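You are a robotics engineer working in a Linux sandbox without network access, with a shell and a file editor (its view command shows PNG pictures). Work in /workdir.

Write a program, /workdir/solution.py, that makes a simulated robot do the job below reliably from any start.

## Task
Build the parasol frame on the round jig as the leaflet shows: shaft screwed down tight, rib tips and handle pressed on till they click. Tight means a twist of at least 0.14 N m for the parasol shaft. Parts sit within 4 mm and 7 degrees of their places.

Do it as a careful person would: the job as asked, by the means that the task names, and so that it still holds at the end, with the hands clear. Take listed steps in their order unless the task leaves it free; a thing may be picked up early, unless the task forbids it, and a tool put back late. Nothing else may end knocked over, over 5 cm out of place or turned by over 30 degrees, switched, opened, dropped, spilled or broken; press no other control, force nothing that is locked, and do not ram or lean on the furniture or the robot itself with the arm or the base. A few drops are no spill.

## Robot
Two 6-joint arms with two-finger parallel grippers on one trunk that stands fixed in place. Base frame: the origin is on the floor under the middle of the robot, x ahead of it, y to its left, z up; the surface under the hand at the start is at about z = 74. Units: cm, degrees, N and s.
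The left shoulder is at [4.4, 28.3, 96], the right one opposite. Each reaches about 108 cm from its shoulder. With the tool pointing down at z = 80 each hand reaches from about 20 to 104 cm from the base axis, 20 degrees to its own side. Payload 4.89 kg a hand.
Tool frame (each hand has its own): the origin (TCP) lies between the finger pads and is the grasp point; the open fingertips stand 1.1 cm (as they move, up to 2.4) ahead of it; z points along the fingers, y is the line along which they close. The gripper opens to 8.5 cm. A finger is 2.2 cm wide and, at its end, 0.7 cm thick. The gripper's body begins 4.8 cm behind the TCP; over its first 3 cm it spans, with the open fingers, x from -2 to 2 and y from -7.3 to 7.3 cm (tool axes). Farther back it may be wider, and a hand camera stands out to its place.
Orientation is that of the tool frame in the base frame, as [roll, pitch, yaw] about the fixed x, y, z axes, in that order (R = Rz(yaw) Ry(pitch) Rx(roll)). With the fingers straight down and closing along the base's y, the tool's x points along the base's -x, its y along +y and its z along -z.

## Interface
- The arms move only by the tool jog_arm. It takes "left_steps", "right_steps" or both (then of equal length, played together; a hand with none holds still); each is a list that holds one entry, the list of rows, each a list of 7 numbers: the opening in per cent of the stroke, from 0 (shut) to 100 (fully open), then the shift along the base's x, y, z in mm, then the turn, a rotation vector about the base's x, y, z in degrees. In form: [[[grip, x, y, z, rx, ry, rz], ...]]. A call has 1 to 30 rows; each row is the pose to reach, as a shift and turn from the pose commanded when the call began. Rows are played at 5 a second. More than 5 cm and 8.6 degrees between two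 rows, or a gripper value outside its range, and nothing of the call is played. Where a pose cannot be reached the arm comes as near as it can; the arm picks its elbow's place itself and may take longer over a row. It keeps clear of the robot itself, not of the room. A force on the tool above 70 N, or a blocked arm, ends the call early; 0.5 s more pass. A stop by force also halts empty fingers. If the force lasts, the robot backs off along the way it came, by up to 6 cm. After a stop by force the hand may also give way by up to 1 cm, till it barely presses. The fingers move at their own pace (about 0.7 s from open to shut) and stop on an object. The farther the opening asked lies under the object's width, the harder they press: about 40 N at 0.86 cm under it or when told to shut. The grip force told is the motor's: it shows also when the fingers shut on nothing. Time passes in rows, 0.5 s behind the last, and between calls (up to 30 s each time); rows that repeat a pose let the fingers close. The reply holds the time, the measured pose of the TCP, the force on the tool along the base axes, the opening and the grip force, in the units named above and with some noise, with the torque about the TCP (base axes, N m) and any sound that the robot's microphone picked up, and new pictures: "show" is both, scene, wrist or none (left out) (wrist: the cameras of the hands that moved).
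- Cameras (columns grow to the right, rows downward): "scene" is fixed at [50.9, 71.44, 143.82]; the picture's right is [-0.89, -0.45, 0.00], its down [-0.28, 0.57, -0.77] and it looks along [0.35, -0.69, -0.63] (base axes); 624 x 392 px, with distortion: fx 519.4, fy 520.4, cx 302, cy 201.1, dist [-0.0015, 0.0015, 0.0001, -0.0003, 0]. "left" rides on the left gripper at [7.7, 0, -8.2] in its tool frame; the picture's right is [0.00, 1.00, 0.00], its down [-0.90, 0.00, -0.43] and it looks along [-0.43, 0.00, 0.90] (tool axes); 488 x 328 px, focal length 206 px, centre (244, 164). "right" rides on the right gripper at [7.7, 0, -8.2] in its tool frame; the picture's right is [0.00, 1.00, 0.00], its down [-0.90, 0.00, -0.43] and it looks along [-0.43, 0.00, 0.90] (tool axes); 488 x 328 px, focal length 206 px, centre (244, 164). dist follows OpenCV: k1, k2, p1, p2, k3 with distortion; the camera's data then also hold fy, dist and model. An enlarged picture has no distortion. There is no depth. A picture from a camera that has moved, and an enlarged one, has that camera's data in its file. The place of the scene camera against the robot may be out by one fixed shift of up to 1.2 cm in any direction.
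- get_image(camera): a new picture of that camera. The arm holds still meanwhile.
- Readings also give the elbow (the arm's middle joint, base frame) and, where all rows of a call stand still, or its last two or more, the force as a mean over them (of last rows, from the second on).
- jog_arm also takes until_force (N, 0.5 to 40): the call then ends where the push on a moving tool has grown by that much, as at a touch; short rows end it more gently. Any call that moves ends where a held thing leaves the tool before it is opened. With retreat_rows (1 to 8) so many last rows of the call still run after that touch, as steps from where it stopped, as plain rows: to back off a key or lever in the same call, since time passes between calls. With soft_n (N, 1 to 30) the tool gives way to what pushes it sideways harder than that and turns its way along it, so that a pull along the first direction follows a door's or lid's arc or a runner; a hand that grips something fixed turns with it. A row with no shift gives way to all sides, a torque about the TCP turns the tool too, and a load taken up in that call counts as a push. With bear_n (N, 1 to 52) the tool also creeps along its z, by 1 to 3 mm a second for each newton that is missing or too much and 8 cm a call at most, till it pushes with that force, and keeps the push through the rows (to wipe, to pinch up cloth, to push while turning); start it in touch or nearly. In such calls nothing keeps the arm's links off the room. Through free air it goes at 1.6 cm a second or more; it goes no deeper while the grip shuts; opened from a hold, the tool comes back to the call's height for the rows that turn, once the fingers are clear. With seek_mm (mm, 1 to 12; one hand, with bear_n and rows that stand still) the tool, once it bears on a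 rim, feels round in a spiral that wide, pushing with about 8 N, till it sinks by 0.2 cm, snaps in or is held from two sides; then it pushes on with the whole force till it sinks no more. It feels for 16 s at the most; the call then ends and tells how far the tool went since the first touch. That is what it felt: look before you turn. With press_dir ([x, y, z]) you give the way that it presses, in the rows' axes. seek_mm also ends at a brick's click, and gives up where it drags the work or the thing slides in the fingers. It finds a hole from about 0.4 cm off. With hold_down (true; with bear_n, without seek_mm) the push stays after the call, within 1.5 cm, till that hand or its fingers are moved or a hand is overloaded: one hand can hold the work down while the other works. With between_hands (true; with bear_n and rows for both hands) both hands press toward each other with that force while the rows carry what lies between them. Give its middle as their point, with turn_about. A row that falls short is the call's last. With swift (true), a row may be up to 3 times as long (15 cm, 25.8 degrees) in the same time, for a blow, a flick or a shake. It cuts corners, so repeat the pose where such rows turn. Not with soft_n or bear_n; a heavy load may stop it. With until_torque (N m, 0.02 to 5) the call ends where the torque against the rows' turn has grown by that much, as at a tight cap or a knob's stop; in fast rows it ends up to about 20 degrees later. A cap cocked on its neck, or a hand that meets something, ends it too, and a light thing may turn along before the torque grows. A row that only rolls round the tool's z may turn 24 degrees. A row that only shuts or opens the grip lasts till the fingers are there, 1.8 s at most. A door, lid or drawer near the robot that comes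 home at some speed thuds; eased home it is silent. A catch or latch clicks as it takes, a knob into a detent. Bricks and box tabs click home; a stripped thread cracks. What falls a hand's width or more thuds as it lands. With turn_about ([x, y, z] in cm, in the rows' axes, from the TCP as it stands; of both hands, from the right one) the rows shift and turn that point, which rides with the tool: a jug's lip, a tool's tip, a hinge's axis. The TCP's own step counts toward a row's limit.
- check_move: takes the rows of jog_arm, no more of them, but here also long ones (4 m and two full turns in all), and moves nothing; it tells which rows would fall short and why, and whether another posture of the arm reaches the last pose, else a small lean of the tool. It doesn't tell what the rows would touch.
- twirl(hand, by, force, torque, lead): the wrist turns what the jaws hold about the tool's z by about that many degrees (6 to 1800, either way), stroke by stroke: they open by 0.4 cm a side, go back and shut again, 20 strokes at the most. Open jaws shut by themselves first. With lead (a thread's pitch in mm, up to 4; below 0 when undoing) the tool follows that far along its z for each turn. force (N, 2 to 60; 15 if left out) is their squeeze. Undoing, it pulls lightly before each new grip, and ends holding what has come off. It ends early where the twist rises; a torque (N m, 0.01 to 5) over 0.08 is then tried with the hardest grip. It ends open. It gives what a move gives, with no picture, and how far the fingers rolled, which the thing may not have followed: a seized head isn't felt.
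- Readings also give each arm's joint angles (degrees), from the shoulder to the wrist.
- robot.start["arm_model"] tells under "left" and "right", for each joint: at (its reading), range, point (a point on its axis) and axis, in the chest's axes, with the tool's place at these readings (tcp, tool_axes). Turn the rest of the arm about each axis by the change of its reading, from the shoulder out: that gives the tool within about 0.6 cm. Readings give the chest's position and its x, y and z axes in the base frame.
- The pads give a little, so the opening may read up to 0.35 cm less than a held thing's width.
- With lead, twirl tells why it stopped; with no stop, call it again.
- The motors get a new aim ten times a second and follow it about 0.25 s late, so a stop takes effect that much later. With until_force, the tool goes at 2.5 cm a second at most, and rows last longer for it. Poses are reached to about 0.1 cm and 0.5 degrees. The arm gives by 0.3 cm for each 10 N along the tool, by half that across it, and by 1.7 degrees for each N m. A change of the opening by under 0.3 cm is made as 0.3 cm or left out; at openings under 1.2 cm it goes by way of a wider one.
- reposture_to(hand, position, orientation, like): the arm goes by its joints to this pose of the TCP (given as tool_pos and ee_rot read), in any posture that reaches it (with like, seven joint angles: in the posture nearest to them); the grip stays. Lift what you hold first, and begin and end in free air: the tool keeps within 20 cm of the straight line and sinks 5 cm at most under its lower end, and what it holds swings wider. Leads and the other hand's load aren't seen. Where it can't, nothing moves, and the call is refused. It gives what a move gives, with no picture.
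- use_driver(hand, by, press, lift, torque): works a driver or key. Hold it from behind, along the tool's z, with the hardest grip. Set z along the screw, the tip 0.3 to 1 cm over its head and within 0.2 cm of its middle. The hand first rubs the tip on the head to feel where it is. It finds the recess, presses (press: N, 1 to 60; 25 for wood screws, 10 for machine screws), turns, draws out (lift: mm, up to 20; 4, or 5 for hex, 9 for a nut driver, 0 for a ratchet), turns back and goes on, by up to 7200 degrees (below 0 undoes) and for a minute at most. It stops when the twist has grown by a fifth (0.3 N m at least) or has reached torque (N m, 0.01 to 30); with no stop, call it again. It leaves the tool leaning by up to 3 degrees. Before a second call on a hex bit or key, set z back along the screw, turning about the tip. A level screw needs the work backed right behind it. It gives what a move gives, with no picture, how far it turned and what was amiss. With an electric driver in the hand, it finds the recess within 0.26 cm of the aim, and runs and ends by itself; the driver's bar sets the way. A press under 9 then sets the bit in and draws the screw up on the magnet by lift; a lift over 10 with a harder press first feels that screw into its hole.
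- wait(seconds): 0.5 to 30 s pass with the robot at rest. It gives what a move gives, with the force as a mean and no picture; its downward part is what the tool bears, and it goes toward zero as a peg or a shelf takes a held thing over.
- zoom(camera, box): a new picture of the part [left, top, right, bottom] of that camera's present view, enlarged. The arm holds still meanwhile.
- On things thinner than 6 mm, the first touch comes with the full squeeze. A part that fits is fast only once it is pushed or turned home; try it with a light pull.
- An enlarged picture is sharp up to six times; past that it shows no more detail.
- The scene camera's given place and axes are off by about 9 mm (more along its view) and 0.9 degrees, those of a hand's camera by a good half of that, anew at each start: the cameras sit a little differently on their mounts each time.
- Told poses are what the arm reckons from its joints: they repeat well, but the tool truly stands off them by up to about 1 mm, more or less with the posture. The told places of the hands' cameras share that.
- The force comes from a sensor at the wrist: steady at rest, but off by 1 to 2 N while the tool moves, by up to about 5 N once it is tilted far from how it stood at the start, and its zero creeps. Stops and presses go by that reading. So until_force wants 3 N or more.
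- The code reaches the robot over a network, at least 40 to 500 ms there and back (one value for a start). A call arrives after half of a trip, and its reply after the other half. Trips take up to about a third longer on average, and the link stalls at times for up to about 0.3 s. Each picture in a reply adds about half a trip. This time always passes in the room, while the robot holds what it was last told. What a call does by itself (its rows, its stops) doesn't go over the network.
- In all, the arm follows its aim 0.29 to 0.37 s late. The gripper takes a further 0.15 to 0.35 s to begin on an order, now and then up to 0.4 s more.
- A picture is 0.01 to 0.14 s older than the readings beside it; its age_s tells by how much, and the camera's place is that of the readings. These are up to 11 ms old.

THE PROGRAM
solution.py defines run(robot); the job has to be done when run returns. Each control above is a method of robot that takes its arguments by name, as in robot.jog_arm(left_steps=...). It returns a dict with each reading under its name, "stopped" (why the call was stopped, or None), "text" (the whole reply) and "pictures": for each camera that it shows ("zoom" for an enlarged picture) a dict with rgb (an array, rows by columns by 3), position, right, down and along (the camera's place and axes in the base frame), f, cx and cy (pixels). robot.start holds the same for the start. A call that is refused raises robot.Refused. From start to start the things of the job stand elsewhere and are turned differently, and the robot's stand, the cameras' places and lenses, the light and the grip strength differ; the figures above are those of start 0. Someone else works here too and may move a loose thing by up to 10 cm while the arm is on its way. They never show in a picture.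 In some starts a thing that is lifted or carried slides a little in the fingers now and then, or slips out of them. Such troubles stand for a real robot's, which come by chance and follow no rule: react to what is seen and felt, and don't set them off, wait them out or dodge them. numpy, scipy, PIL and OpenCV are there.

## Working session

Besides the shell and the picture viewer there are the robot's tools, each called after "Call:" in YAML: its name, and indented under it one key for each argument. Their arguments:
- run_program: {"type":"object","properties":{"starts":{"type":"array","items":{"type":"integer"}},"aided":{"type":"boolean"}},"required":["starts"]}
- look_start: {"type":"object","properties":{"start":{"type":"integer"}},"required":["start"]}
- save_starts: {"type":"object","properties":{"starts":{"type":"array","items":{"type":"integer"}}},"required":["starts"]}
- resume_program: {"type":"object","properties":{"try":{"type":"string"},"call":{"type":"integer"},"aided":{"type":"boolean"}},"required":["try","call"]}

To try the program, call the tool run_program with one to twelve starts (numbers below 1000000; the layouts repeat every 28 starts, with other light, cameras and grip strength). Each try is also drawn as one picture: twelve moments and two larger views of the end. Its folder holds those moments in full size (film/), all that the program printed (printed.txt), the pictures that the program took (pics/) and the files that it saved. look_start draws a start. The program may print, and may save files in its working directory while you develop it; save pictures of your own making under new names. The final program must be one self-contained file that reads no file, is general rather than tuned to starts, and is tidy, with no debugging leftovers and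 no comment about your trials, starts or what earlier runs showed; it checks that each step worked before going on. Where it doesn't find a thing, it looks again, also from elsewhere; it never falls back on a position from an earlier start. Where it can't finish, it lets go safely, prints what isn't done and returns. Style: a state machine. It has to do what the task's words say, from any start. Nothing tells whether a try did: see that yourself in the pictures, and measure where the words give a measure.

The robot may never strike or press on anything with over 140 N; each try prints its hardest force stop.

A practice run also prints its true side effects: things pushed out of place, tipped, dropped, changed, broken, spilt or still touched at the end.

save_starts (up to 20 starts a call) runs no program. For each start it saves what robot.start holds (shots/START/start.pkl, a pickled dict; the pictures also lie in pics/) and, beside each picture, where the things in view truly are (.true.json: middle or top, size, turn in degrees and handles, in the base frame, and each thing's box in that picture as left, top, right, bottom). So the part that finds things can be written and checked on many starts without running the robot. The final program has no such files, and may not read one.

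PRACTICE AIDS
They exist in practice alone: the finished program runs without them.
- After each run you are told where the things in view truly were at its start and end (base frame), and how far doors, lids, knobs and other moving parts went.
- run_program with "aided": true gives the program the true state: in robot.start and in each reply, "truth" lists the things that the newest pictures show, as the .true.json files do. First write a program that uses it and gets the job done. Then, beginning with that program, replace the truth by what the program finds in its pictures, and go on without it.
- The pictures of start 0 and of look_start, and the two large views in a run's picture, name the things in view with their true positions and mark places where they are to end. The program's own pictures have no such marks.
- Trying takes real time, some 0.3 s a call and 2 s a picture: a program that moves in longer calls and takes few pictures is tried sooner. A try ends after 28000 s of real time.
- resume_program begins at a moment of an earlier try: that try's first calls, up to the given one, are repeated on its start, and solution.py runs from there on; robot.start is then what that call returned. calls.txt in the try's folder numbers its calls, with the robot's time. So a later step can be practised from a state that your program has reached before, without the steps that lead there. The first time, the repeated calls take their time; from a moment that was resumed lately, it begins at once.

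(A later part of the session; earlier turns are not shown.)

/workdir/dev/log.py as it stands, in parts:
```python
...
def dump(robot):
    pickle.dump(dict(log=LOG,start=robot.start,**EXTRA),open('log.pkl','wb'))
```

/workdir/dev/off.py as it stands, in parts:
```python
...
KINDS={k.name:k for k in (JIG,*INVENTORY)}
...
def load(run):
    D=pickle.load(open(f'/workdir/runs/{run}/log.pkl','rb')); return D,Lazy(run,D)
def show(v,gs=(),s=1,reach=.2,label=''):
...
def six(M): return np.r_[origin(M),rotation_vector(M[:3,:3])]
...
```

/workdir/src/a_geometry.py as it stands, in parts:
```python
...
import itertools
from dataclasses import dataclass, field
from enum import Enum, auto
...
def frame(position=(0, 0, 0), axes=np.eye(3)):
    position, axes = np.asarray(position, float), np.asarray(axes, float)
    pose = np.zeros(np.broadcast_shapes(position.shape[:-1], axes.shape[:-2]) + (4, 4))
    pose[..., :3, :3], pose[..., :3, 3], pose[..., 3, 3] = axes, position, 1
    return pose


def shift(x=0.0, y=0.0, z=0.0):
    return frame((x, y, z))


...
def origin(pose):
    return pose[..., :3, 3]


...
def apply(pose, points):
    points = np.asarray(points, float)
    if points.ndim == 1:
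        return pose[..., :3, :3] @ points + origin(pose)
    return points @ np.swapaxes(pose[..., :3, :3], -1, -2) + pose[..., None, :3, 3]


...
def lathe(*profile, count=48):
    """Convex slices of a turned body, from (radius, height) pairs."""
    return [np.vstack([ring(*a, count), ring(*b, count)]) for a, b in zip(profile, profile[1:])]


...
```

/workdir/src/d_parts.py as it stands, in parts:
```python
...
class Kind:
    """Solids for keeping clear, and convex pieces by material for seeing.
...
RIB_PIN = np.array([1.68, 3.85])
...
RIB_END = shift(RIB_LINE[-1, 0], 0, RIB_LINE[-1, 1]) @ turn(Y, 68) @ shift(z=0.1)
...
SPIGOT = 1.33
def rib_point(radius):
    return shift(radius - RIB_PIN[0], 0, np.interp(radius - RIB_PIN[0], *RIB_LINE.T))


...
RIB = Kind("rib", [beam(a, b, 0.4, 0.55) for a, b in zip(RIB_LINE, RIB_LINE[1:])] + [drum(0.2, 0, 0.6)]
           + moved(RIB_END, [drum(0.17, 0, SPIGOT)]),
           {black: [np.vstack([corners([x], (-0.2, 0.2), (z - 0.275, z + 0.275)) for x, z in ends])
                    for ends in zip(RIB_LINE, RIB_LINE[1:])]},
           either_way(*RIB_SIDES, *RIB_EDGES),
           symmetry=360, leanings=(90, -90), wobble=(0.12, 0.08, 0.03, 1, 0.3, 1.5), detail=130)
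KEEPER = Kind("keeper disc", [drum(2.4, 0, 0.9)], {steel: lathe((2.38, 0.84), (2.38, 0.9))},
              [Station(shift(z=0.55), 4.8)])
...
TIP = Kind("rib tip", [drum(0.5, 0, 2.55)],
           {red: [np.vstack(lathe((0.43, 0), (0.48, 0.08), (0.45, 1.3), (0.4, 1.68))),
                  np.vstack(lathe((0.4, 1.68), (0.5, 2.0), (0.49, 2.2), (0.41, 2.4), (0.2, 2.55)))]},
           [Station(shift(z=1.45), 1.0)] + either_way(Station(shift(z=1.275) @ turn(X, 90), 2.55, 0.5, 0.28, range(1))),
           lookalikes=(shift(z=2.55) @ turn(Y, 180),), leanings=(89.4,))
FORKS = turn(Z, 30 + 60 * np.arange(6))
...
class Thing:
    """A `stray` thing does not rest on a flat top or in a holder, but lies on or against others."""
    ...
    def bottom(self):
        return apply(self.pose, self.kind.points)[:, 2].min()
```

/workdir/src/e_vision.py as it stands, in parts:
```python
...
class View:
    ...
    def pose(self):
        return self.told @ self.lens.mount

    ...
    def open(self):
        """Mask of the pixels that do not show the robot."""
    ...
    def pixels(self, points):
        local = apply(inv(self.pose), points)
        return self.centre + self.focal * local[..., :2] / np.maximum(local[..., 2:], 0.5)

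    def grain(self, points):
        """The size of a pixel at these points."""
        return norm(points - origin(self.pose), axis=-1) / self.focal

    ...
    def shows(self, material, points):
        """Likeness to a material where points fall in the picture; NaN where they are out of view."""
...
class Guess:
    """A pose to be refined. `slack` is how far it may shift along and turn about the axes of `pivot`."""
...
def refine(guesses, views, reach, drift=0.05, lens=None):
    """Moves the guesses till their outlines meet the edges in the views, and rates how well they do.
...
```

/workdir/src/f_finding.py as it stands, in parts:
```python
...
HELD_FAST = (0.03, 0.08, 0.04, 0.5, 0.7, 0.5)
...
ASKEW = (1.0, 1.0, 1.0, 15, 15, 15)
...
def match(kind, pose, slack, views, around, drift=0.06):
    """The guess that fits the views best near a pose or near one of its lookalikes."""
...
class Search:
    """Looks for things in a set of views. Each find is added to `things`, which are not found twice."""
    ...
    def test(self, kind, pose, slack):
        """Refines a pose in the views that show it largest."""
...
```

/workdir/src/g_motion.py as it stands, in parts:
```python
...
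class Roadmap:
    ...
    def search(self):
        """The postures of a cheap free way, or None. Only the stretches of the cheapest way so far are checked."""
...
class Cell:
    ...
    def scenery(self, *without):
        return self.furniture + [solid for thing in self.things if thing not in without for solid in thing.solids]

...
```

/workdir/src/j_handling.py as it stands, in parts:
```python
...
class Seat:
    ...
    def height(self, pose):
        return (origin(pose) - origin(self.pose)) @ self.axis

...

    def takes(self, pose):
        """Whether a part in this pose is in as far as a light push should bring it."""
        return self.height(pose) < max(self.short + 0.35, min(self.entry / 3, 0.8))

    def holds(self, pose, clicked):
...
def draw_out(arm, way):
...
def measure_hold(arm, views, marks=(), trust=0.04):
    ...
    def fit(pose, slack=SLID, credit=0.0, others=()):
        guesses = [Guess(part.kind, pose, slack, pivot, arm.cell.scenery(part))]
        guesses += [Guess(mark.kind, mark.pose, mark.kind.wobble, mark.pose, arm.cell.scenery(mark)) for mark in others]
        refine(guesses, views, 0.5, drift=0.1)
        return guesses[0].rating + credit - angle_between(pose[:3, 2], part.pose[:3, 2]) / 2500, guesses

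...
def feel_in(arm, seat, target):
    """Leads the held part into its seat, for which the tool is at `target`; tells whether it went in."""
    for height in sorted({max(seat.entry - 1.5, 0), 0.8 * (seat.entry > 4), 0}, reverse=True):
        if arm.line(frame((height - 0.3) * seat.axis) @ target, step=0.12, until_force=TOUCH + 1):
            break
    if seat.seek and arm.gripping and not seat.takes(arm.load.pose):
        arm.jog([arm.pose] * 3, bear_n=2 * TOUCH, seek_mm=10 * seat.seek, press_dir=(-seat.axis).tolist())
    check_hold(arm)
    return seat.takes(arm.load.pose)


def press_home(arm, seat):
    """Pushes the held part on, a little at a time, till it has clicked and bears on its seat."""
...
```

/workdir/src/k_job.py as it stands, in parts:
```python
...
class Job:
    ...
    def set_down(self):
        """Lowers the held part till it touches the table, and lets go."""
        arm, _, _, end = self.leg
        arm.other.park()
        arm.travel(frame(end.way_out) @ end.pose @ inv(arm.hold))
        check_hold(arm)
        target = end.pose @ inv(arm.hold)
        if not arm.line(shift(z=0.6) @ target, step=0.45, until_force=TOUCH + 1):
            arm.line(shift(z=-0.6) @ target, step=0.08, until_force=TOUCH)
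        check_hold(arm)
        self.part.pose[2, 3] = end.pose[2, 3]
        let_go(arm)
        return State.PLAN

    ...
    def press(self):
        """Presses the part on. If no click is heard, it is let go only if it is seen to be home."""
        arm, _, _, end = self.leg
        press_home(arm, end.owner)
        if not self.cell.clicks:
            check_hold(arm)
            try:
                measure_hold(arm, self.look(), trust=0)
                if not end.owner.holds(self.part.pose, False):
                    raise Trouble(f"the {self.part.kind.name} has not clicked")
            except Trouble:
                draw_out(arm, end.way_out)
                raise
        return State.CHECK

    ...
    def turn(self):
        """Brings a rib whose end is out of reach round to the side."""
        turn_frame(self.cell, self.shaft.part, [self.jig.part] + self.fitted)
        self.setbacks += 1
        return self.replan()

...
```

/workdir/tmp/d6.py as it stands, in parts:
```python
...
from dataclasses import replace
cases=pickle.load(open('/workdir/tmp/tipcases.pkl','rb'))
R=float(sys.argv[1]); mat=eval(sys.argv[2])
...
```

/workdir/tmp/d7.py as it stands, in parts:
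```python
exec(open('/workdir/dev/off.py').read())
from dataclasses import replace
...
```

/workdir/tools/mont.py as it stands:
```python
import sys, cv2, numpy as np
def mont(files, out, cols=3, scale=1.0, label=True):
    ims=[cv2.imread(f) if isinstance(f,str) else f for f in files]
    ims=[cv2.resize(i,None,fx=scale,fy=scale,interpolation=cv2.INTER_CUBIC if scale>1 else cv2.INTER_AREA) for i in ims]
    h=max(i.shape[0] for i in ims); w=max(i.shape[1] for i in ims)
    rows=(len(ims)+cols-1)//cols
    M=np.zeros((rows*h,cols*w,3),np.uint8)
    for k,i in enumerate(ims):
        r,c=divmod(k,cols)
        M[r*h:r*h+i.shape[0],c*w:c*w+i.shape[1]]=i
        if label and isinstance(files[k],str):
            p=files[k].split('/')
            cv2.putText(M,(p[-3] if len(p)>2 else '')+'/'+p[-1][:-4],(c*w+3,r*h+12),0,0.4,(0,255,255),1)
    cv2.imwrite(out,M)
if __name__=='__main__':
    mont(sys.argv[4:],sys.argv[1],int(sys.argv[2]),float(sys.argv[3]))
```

View /workdir/tmp/m.png

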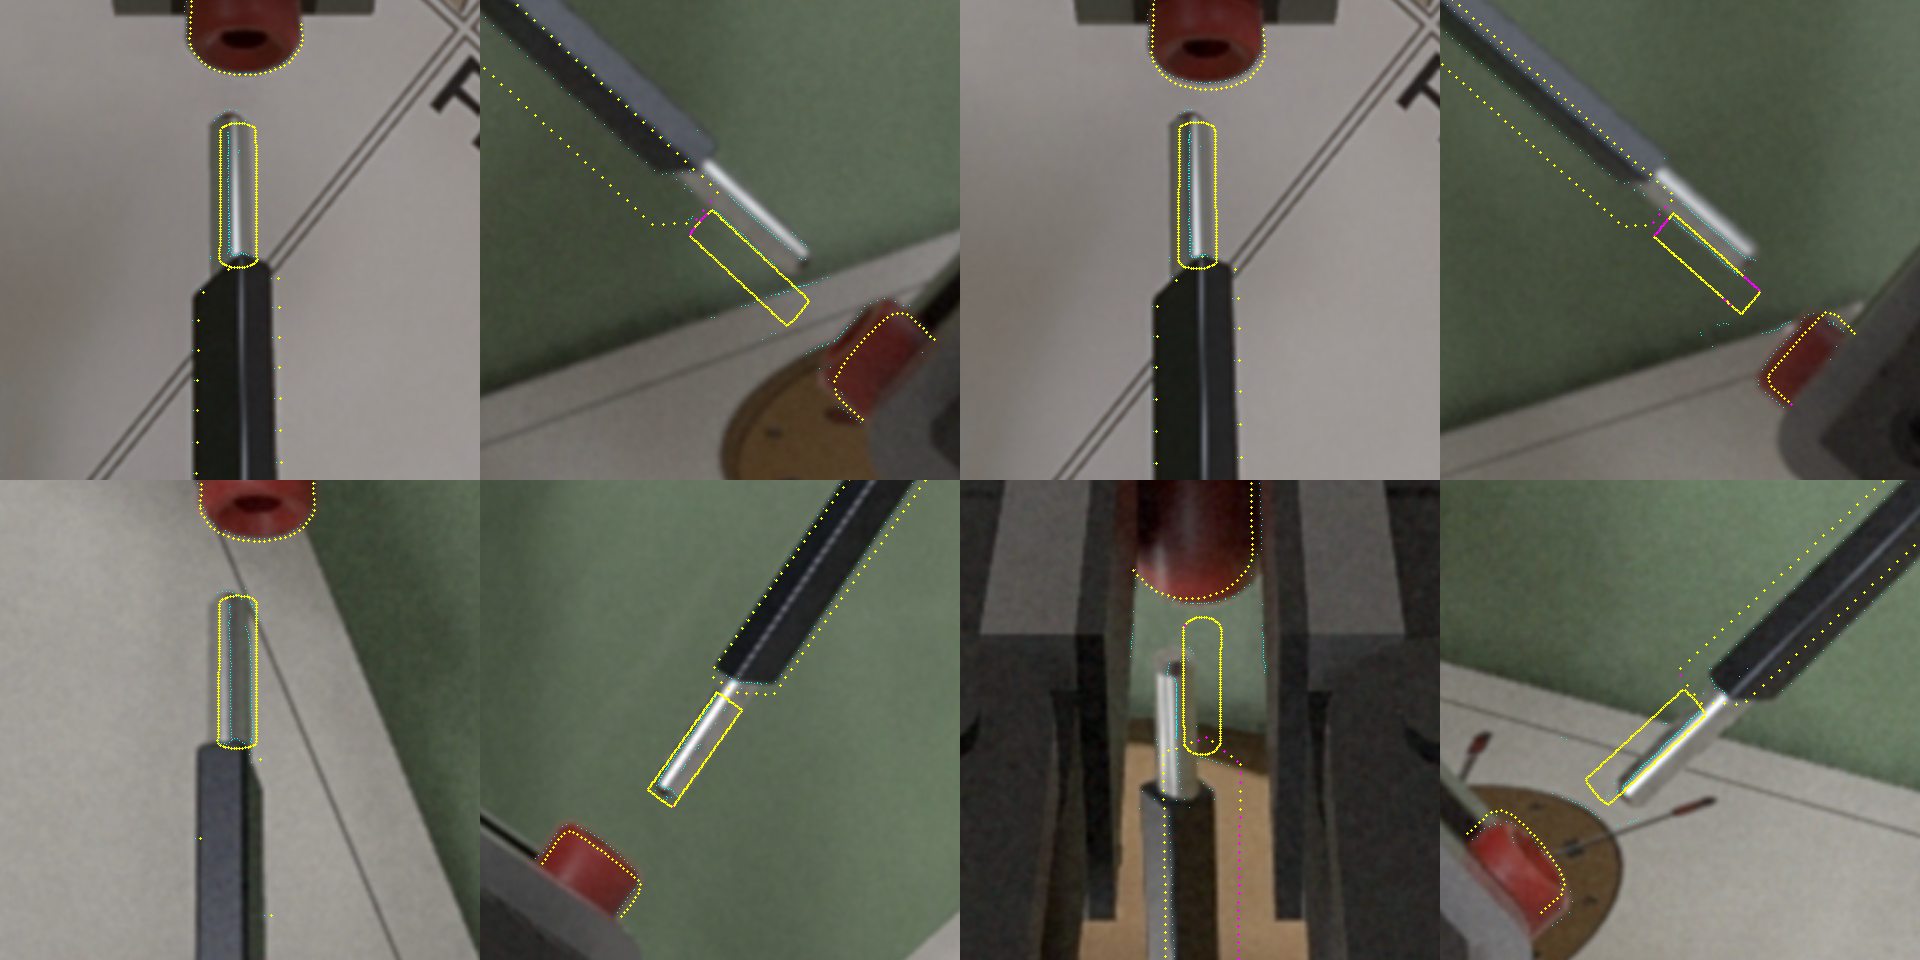

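```bash
cd /workdir && cat > tmp/d8.py <<'E'
exec(open('/workdir/dev/off.py').read())
from dataclasses import replace
cases=pickle.load(open('/workdir/tmp/tipcases.pkl','rb'))
W=(0.15,0.15,0.15,1,1,1.5)
sp=[apply(RIB_END,p) for p in lathe((.14,0),(.14,SPIGOT-.08))]
VAR=[RIB,replace(RIB,shapes={black:RIB.shapes[black][-1:]},wobble=W,detail=160),replace(RIB,shapes={black:RIB.shapes[black][-1:],mirror:sp},wobble=W,detail=120),replace(RIB,shapes={black:RIB.shapes[black][-1:],steel:sp},wobble=W,detail=120)]
last=None; res=[]
for run,pics,n,side in cases[int(sys.argv[1])::2]:
    if run!=last: D,V=load(run); last=run
    L=D['log']; f=dict(L[pics[1]]['fits'][-1]); views=[V[i] for i in pics[:2]]; T=views[1].things
    tip=min((t for t in T if t.kind is TIP),key=lambda t:norm(origin(t.pose-f['rib tip']))); rib=min((t for t in T if t.kind is RIB),key=lambda t:norm(t.middle-apply(f['rib'],RIB.middle)))
    arm=getattr(views[1].cell,side); out=[]
    for K in VAR:
        gs=[Guess(TIP,tip.pose,HELD_FAST,arm.pose@shift(z=1.5),[s for t in T if t is not tip for s in t.solids]),Guess(K,rib.pose,K.wobble,rib.pose,[s for t in T if t is not rib for s in t.solids])]
        refine(gs,views,.5,drift=.1)
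        rel=origin(inv(gs[1].pose@RIB_END)@gs[0].pose)
        out.append((rel,gs[0].support,gs[1].support,gs[0].pose,gs[1].pose))
    res.append((run,pics,n,out))
pickle.dump(res,open(f'/workdir/tmp/d8_{sys.argv[1]}.pkl','wb'))
E
(OMP_NUM_THREADS=1 timeout 550 python3 tmp/d8.py 0 & OMP_NUM_THREADS=1 timeout 550 python3 tmp/d8.py 1; wait); cat > tmp/d9.py <<'E'
exec(open('/workdir/dev/off.py').read())
from dataclasses import replace
res=sum((pickle.load(open(f'/workdir/tmp/d8_{i}.pkl','rb')) for i in(0,1)),[])
rel=np.array([[o[0] for o in r[3]] for r in res]); sup=np.array([[o[2] for o in r[3]] for r in res])
for k in range(1,rel.shape[1]): print(k,(rel[:,k]-rel[:,0]).mean(0),(rel[:,k]-rel[:,0]).std(0),(rel[:,k]-rel[:,1]).std(0),np.percentile(sup[:,k],[0,2,10,50]))
print(np.percentile(sup[:,0],[0,2,10,50]))
dis=np.ptp(rel[:,:,:2],axis=1).max(1); ims=[]
SP=replace(RIB,shapes={black:RIB.shapes[black][-1:],mirror:[apply(RIB_END,p) for p in lathe((.15,0),(.15,SPIGOT-.05))]},detail=50)
for i in np.argsort(-dis)[:6]:
    run,pics,n,out=res[i]; print(run,pics,n,(rel[i]-rel[i,0])[1:,:2].ravel(),sup[i]); D,V=load(run)
    for p in pics[:2]:
      v=V[p]
      for o in out:
        g=Guess(TIP,o[3],(.3,.3,.3,0,0,0)); refine([g],[v],.4,drift=0); d=frame(origin(g.pose-o[3]))
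        im=show(v,[Thing(SP,d@o[4])],2,reach=.05); c=(v.pixels(origin(out[0][4]@RIB_END@shift(z=.3)))*2).astype(int)
        if v.pose[2,1]>0: c=np.array([976,656])-c
        c=np.clip(c,110,[866,546]); ims.append(im[c[1]-110:c[1]+110,c[0]-110:c[0]+110])
mont(ims,'/workdir/tmp/m.png',8,1)
E
OMP_NUM_THREADS=1 python3 tmp/d9.py
```

```text
1 [-0.01 -0.01  0.07] [0.03 0.04 0.08] [0. 0. 0.] [0.62 0.71 0.79 0.93]
2 [-0.01 -0.01  0.06] [0.06 0.05 0.09] [0.06 0.05 0.03] [0.55 0.6  0.69 0.79]
3 [ 0.01 -0.01  0.06] [0.05 0.05 0.09] [0.06 0.05 0.04] [0.43 0.48 0.53 0.68]
[0.53 0.61 0.76 0.9 ]
025_start51 [202, 203] 1 [-0.29  0.2   0.07 -0.06  0.02 -0.11] [0.79 0.73 0.71 0.74]
027_start120 [143, 144] 1 [-0.08 -0.1   0.1  -0.09  0.26 -0.17] [0.6  0.71 0.55 0.57]
027_start116 [179, 180] 1 [ 0.   -0.02 -0.28  0.14 -0.04 -0.06] [0.88 0.96 0.63 0.52]
028_start125 [177, 178] 1 [-0.04 -0.04  0.25 -0.2   0.21 -0.25] [0.67 0.71 0.57 0.61]
028_start52 [148, 149, 150, 151] 6 [-0.02 -0.03  0.19 -0.27  0.21 -0.24] [0.53 0.64 0.71 0.73]
027_start120 [149, 150] 1 [-0.02 -0.05  0.24 -0.19  0.24 -0.2 ] [0.61 0.72 0.59 0.58]
```

View /workdir/tmp/m.png

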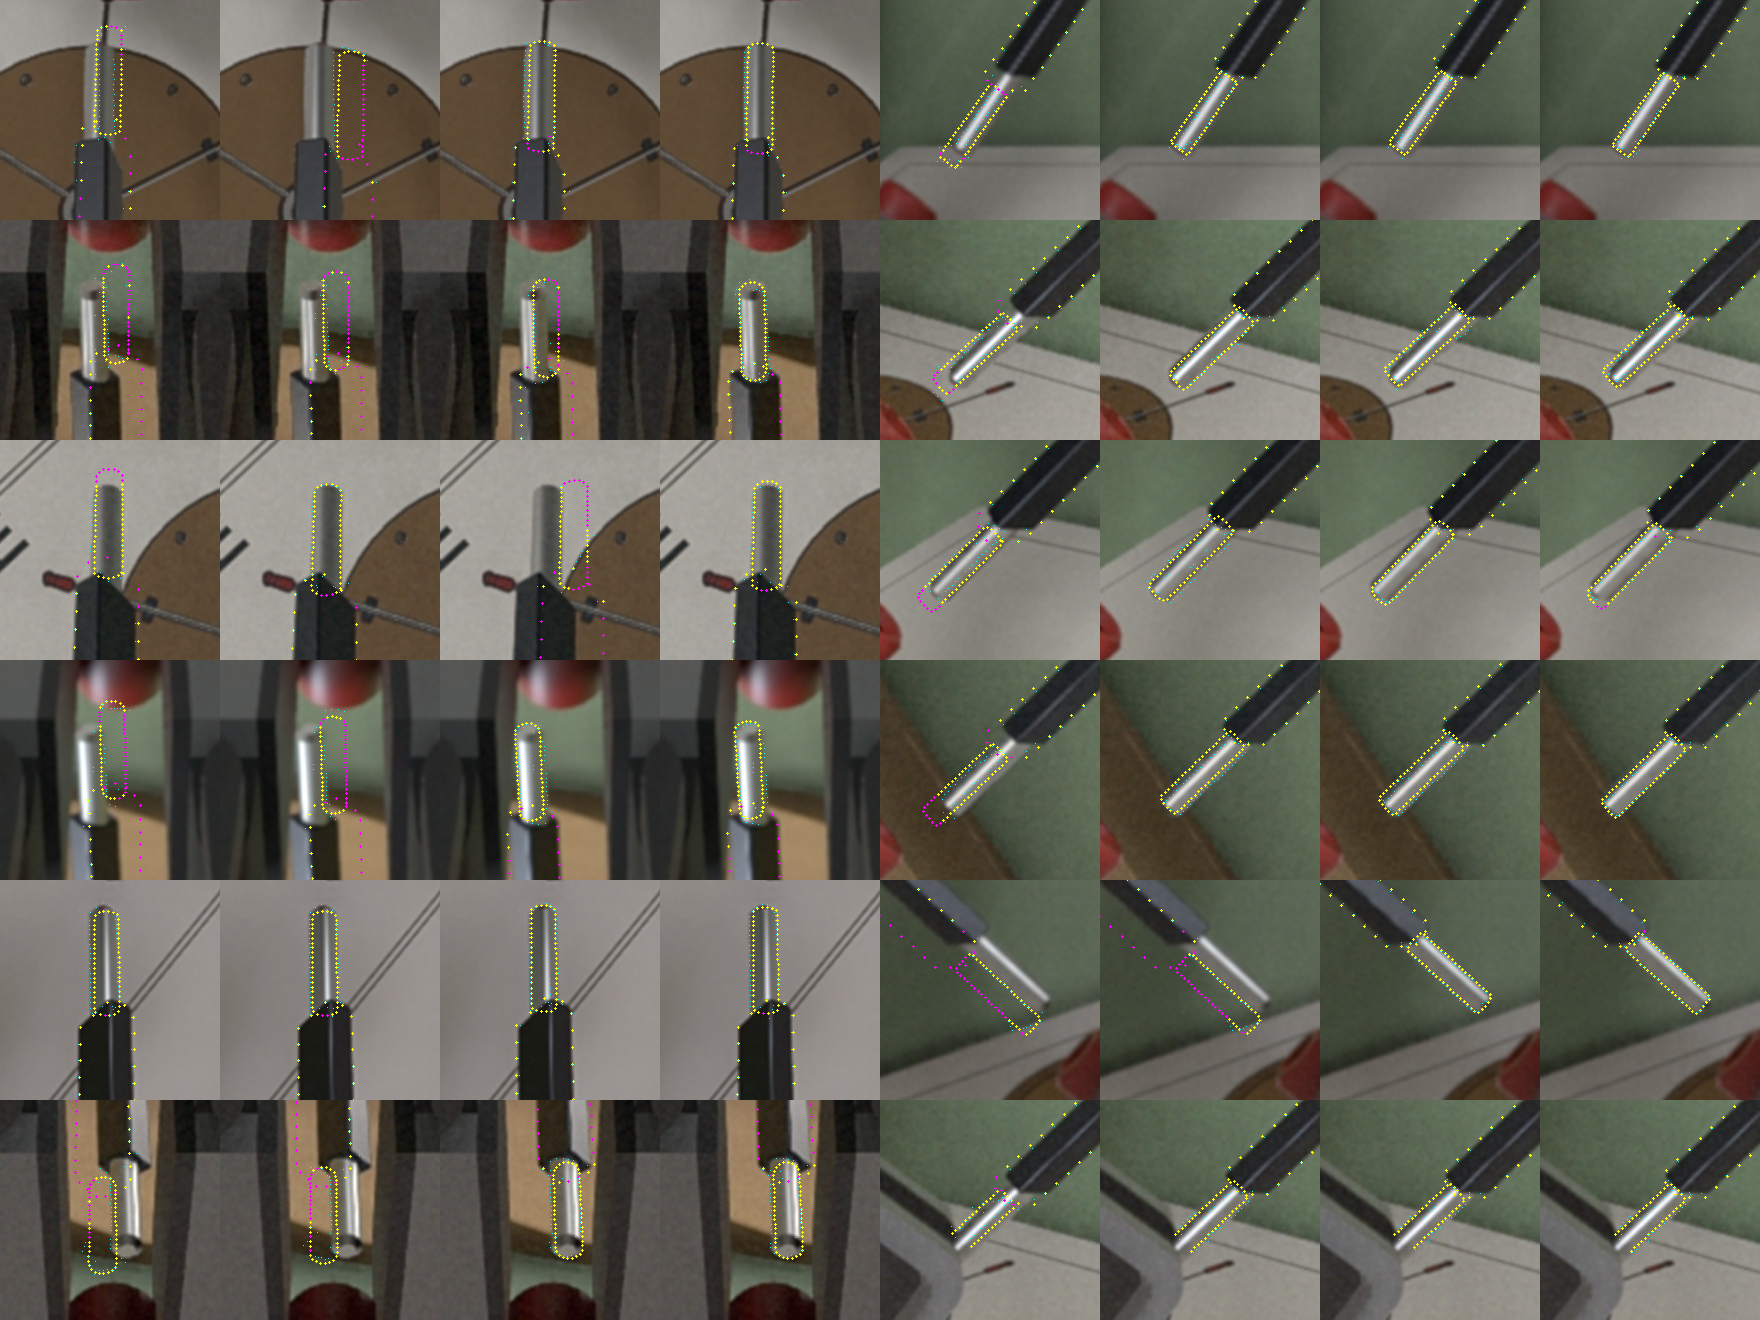

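```bash
cd /workdir && cat > tmp/d9b.py <<'E'
exec(open('/workdir/dev/off.py').read())
from dataclasses import replace
res=sum((pickle.load(open(f'/workdir/tmp/d8_{i}.pkl','rb')) for i in(0,1)),[])
rel=np.array([[o[0] for o in r[3]] for r in res]); sup=np.array([[o[2] for o in r[3]] for r in res])
dis=norm(rel[:,3,:2]-rel[:,1,:2],axis=1); ims=[]
SP=replace(RIB,shapes={black:RIB.shapes[black][-1:],mirror:[apply(RIB_END,p) for p in lathe((.15,0),(.15,SPIGOT-.05))]},detail=50)
print(np.sort(dis)[::-1][:30])
for i in np.argsort(-dis)[5:21]:
    run,pics,n,out=res[i]; D,V=load(run)
    for p in pics[:2]:
        v=V[p]; o=out[3]
        g=Guess(TIP,o[3],(.3,.3,.3,0,0,0)); refine([g],[v],.4,drift=0); d=frame(origin(g.pose-o[3]))
        im=show(v,[Thing(SP,d@o[4])],2,reach=.05); c=(v.pixels(origin(out[0][4]@RIB_END@shift(z=.3)))*2).astype(int)
        if v.pose[2,1]>0: c=np.array([976,656])-c
        c=np.clip(c,100,[876,556]); ims.append(im[c[1]-100:c[1]+100,c[0]-100:c[0]+100])
mont(ims,'/workdir/tmp/m.png',8,1)
E
OMP_NUM_THREADS=1 python3 tmp/d9b.py
```

```text
[0.43 0.35 0.32 0.31 0.3  0.19 0.14 0.14 0.14 0.14 0.13 0.13 0.12 0.12 0.11 0.11 0.1  0.1  0.1  0.1  0.1  0.1  0.1  0.09 0.09 0.08 0.08 0.08 0.08 0.08]
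```

View /workdir/tmp/m.png

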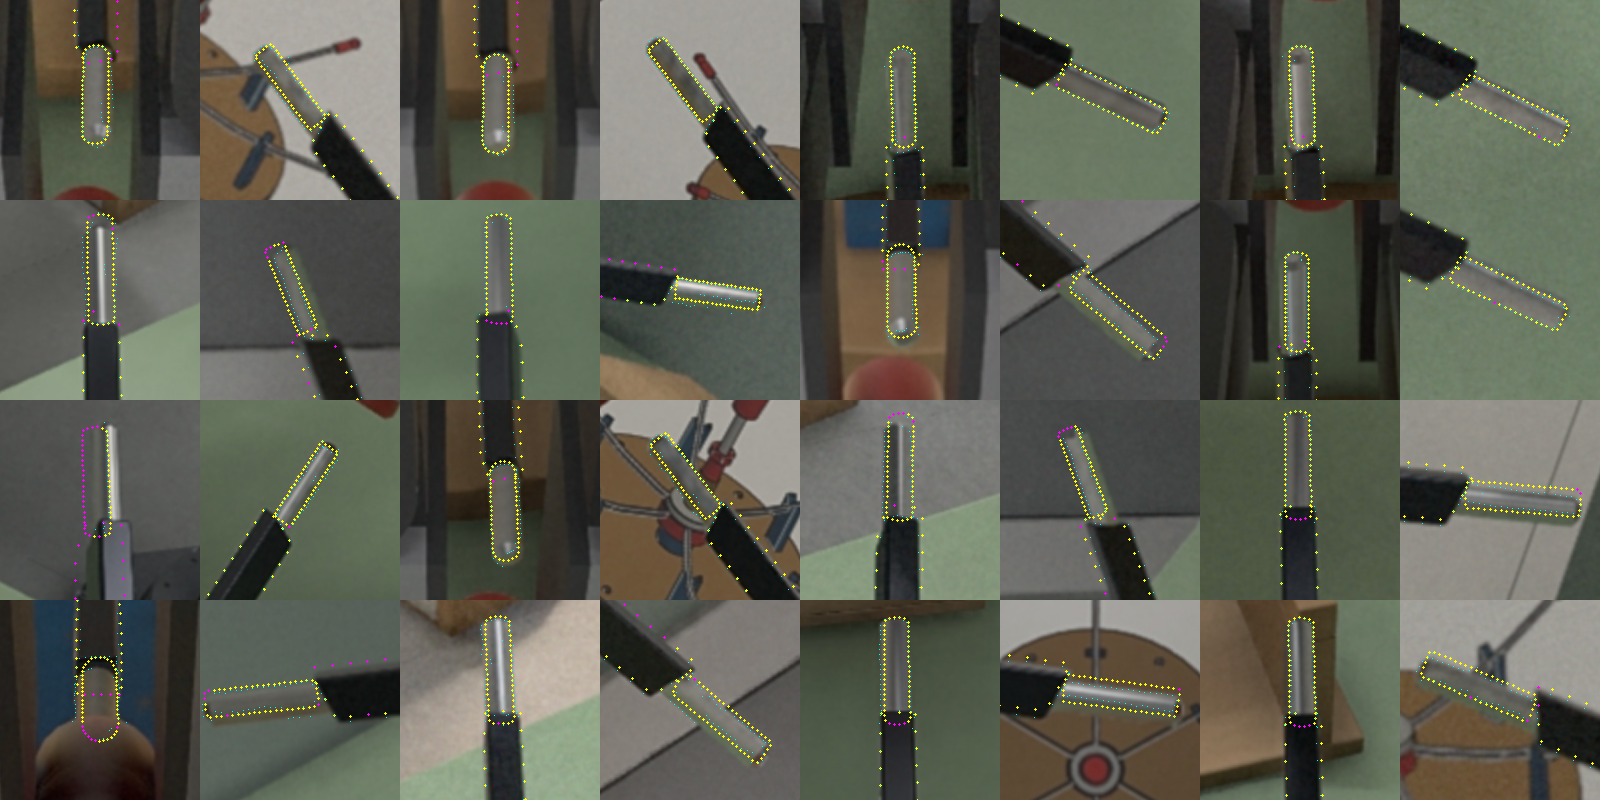

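```bash
cd /workdir && cat > tmp/d10.py <<'E'
exec(open('/workdir/dev/off.py').read())
import re
res=sorted(sum((pickle.load(open(f'/workdir/tmp/d8_{i}.pkl','rb')) for i in(0,1)),[]),key=lambda r:r[0]); H=[]; last=None
for run,pics,n,out in res:
    if run!=last: D,V=load(run); T=open(f'/workdir/runs/{run}/trace.txt').read().split('\n'); last=run
    i=next(k for k,l in enumerate(T) if l.endswith(f'pic {pics[1]}')); side=D['log'][pics[0]]['side']; p0=np.array(D['log'][pics[1]]['read'][side+'_tool_pos'])
    pos=lambda l:np.array(eval(re.search(r'\[.*?\]',l).group(0)))
    j=next(k for k in range(i,len(T)) if re.match(r'     \d+ [lr] [12]\d uf',T[k]))
    e=next(k for k in range(j,len(T)) if re.match('CHECK|RECOVER',T[k]))
    row=[]
    for o in (out[0],out[3]):
        ax=(o[4]@RIB_END)[:3,2]; row+=[o[0][2]+(pos(T[j])-p0)@ax, o[0][2]+(pos(T[e-1])-p0)@ax if T[e][0]=='C' else np.nan]
    H.append(row)
    if row[2]>.93 or row[2]<.45 or not row[3]<.2: print(run,pics,n,np.array(row),T[j][-60:] if row[2]<.45 else '')
print(np.nanpercentile(H,[0,2,10,50,90,98,100],axis=0))
E
OMP_NUM_THREADS=1 python3 tmp/d10.py
```

```text
025_start26 [176, 177] 1 [ 0.57 -0.02  0.36 -0.23]  row 16 (left hand): the force on the tool changed by as muc
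025_start26 [254, 255] 1 [0.88 0.12 0.94 0.18] 
025_start27 [166, 167] 1 [ 0.75 -0.06  0.96  0.15] 
025_start42 [182, 183] 1 [ 0.48 -0.03  0.26 -0.24]  row 16 (left hand): the force on the tool changed by as muc
025_start42 [194, 195] 1 [1.09 0.15 1.16 0.22] 
025_start49 [159, 160] 1 [0.38 0.05 0.4  0.08]  row 17 (right hand): the force on the tool changed by as mu
025_start51 [202, 203] 1 [ 0.77 -0.14  1.    0.1 ] 
027_start113 [177, 178] 1 [ 0.39 -0.02  0.41 -0.01]  row 18 (right hand): the force on the tool changed by as mu
027_start116 [149, 150] 1 [ 0.3  -0.12  0.41 -0.01]  row 18 (right hand): the force on the tool changed by as mu
027_start116 [161, 162] 1 [ 0.35 -0.14  0.45 -0.04]  row 17 (right hand): the force on the tool changed by as mu
027_start116 [155, 156] 1 [0.99 0.   1.02 0.03] 
027_start117 [168, 169] 1 [ 0.19 -0.15  0.42  0.07]  row 19 (right hand): the force on the tool changed by as mu
027_start117 [162, 163] 1 [ 0.45  0.02  0.43 -0.01]  row 17 (right hand): the force on the tool changed by as mu
027_start120 [143, 144] 1 [1.04  nan 1.26  nan] 
027_start120 [149, 150] 1 [ 1.   -0.12  1.2   0.08] 
027_start121 [143, 144] 1 [ 0.67  0.02  0.45 -0.2 ]  row 15 (left hand): the force on the tool changed by as muc
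027_start74 [143, 144] 1 [0.93 0.05 0.93 0.05] 
027_start74 [149, 150] 1 [0.29 0.1  0.32 0.13]  row 18 (right hand): the force on the tool changed by as mu
028_start123 [155, 156] 1 [0.42 0.11 0.42 0.11]  row 17 (right hand): the force on the tool changed by as mu
028_start125 [177, 178] 1 [ 1.02 -0.7   1.34 -0.38] 
028_start125 [189, 190] 1 [0.96 0.02 0.98 0.04] 
028_start52 [148, 149, 150, 151] 6 [1.23  nan 1.33  nan] 
028_start70 [144, 145] 1 [ 0.85 -0.08  0.98  0.06] 
028_start71 [135, 136] 1 [0.39 0.06 0.4  0.07]  row 17 (right hand): the force on the tool changed by as mu
028_start76 [141, 142] 2 [1.08 0.07 1.09 0.09] 
[[ 0.19 -0.7   0.26 -0.38]
 [ 0.35 -0.19  0.4  -0.14]
 [ 0.4  -0.12  0.5  -0.  ]
 [ 0.57  0.03  0.63  0.07]
 [ 0.82  0.1   0.84  0.12]
 [ 1.03  0.12  1.17  0.17]
 [ 1.23  0.15  1.34  0.22]]
```

```bash
cd /workdir && tools/e <<'E'
sub('a_','import dataclass, field','import dataclass, field, replace')
sub('d_','''KEEPER = Kind(''','''OUTER_RIB = replace(RIB, wobble=(0.15, 0.15, 0.15, 1, 1, 1.5), shapes={
    black: RIB.shapes[black][-1:], steel: [apply(RIB_END, lathe((0.14, 0), (0.14, SPIGOT - 0.08))[0])]})
KEEPER = Kind(''')
sub('j_','''        guesses += [Guess(mark.kind, mark.pose, mark.kind.wobble, mark.pose, arm.cell.scenery(mark)) for mark in others]
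''','''        for mark in others:
            kind = OUTER_RIB if mark.kind is RIB else mark.kind
            guesses.append(Guess(kind, mark.pose, kind.wobble, mark.pose, arm.cell.scenery(mark)))
''','''    def takes(self, pose):
        """Whether a part in this pose is in as far as a light push should bring it."""
        return self.height(pose) < max(self.short + 0.35, min(self.entry / 3, 0.8))
''','''    def takes(self, pose, clicked):
        """Whether a part in this pose is in as far as a light push should bring it, and has not slipped past."""
        least = self.short - 0.6 if self.push and not clicked else -np.inf
        return least < self.height(pose) < max(self.short + 0.35, min(self.entry / 3, 0.8))
''','''not seat.takes(arm.load.pose):''','''not seat.takes(arm.load.pose, arm.cell.clicks):''','''    return seat.takes(arm.load.pose)''','''    return seat.takes(arm.load.pose, arm.cell.clicks)''')
sub('k_','''        arm, _, _, end = self.leg
        press_home(arm, end.owner)
''','''        arm, _, _, end = self.leg
        outside = origin(arm.pose) + end.way_out
        press_home(arm, end.owner)
''','''                draw_out(arm, end.way_out)
''','''                draw_out(arm, outside - origin(arm.pose))
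''')
E
cat > tmp/d11.py <<'E'
exec(open('/workdir/dev/off.py').read())
run='028_start75'; D,L=load(run)
idx=[i for i,l in enumerate(D['log']) if 194<l['call']<=240 and l['tag']=='survey']; views=[L[i] for i in idx]
S=D['snaps'][239]; things=[Thing(KINDS[n],np.array(p)) for n,p in S['things']]
s=Search(views,np.array(S['table']),things); jig=things[0]
seat=min((jig.pose@f@shift(RIB_PIN[0]+.1,0,RIB_PIN[1]) for f in FORKS),key=lambda p:norm(apply(p,RIB.middle)-[96,-9,80]))
out=[]
for roll in (0,180):
  for pitch in (20,35,50,65):
    for slide in (0,2,4):
        c=rib_point(11.15); p=seat@c@turn(Y,pitch-16)@turn(X,roll)@turn(Y,16)@inv(rib_point(11.15-slide))
        g=s.test(RIB,p,ASKEW); out.append(g); print(roll,pitch,slide,round(g.rating,2),apply(g.pose,RIB.middle),Thing(RIB,p).bottom.round(1))
g=max(out,key=lambda g:g.rating); m=apply(g.pose,RIB.middle); print(six(inv(seat)@g.pose),origin(g.pose),origin(g.pose@RIB_END))
vs=sorted([v for v in views if np.isfinite(v.shows(green,apply(g.pose,RIB.points))).mean()>.4],key=lambda v:v.grain(m))[:6]
mont([show(v,[g],2) for v in vs],'/workdir/tmp/m.png',3,.55)
E
OMP_NUM_THREADS=1 python3 tmp/d11.py
```

```text
0 20 0 0.27 [95.79 -8.48 81.22] 79.5
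0 20 2 0.32 [96.75 -7.78 80.78] 79.4
0 20 4 0.32 [99.06 -6.71 80.45] 79.1
0 35 0 0.55 [96.64 -8.32 80.96] 78.1
0 35 2 0.57 [97.2  -7.58 80.83] 77.4
0 35 4 0.61 [98.38 -6.72 80.27] 76.6
0 50 0 0.42 [95.5  -8.92 81.96] 76.6
0 50 2 0.43 [97.61 -8.08 80.69] 75.4
0 50 4 0.39 [99.28 -7.07 79.65] 74.1
0 65 0 0.3 [96.76 -8.32 82.32] 75.3
0 65 2 0.3 [97.8  -8.22 80.81] 73.7
0 65 4 0.36 [99.02 -6.71 79.53] 72.1
180 20 0 0.22 [94.84 -9.32 79.96] 78.8
180 20 2 0.36 [97.04 -7.77 78.96] 78.6
180 20 4 0.22 [98.82 -7.08 78.89] 78.7
180 35 0 0.28 [94.83 -9.36 80.37] 77.2
180 35 2 0.41 [97.04 -7.99 79.17] 76.5
180 35 4 0.4 [97.63 -7.56 78.94] 76.0
180 50 0 0.36 [95.37 -9.01 80.55] 75.7
180 50 2 0.38 [96.41 -8.64 79.87] 74.6
180 50 4 0.43 [98.12 -7.7  78.84] 73.6
180 65 0 0.22 [95.62 -9.42 80.55] 74.6
180 65 2 0.34 [97.06 -8.89 79.12] 73.0
180 65 4 0.41 [98.76 -7.29 77.45] 71.6
[  3.81  -0.22   4.49 -17.7   31.89   5.51] [ 92.1  -11.35  82.23] [104.69  -2.35  77.49]
```

View /workdir/tmp/m.png

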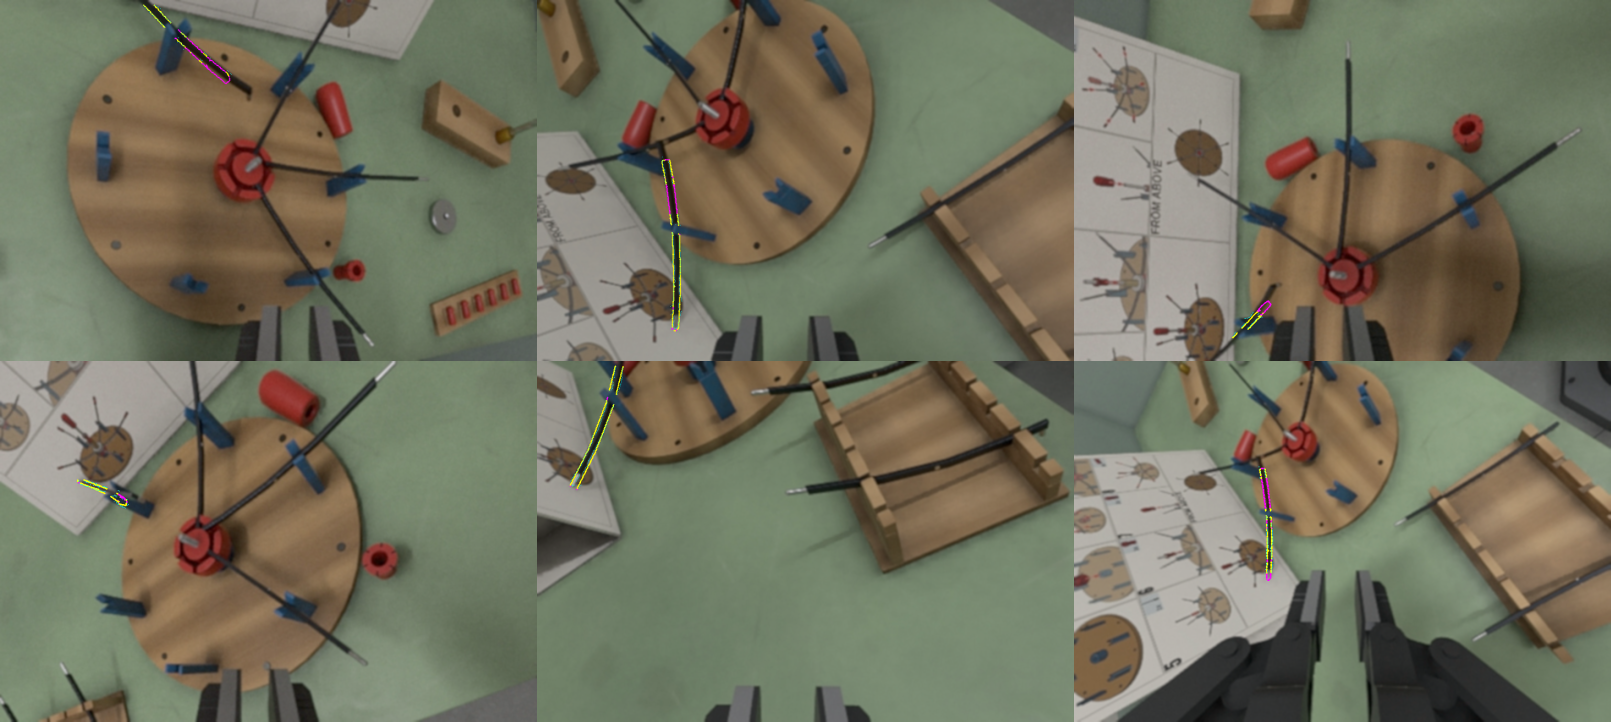

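```bash
cd /workdir && ls && wc -l src/*.py && ls runs | tail -20 && diff -rq src bak/src_11
```

```text
__pycache__
bak
dev
pics
runs
shots
solution.py
src
start0
tmp
tools
   212 src/a_geometry.py
    98 src/b_robot_model.py
    49 src/c_colours.py
   178 src/d_parts.py
   205 src/e_vision.py
   211 src/f_finding.py
   355 src/g_motion.py
    89 src/h_survey.py
   239 src/i_planning.py
   372 src/j_handling.py
   375 src/k_job.py
  2383 total
027_start116
027_start117
027_start118
027_start119
027_start120
027_start121
027_start122
027_start74
028_start123
028_start124
028_start125
028_start52
028_start53
028_start70
028_start71
028_start72
028_start73
028_start75
028_start76
028_start79
Files src/a_geometry.py and bak/src_11/a_geometry.py differ
Files src/d_parts.py and bak/src_11/d_parts.py differ
Files src/j_handling.py and bak/src_11/j_handling.py differ
Files src/k_job.py and bak/src_11/k_job.py differ
```

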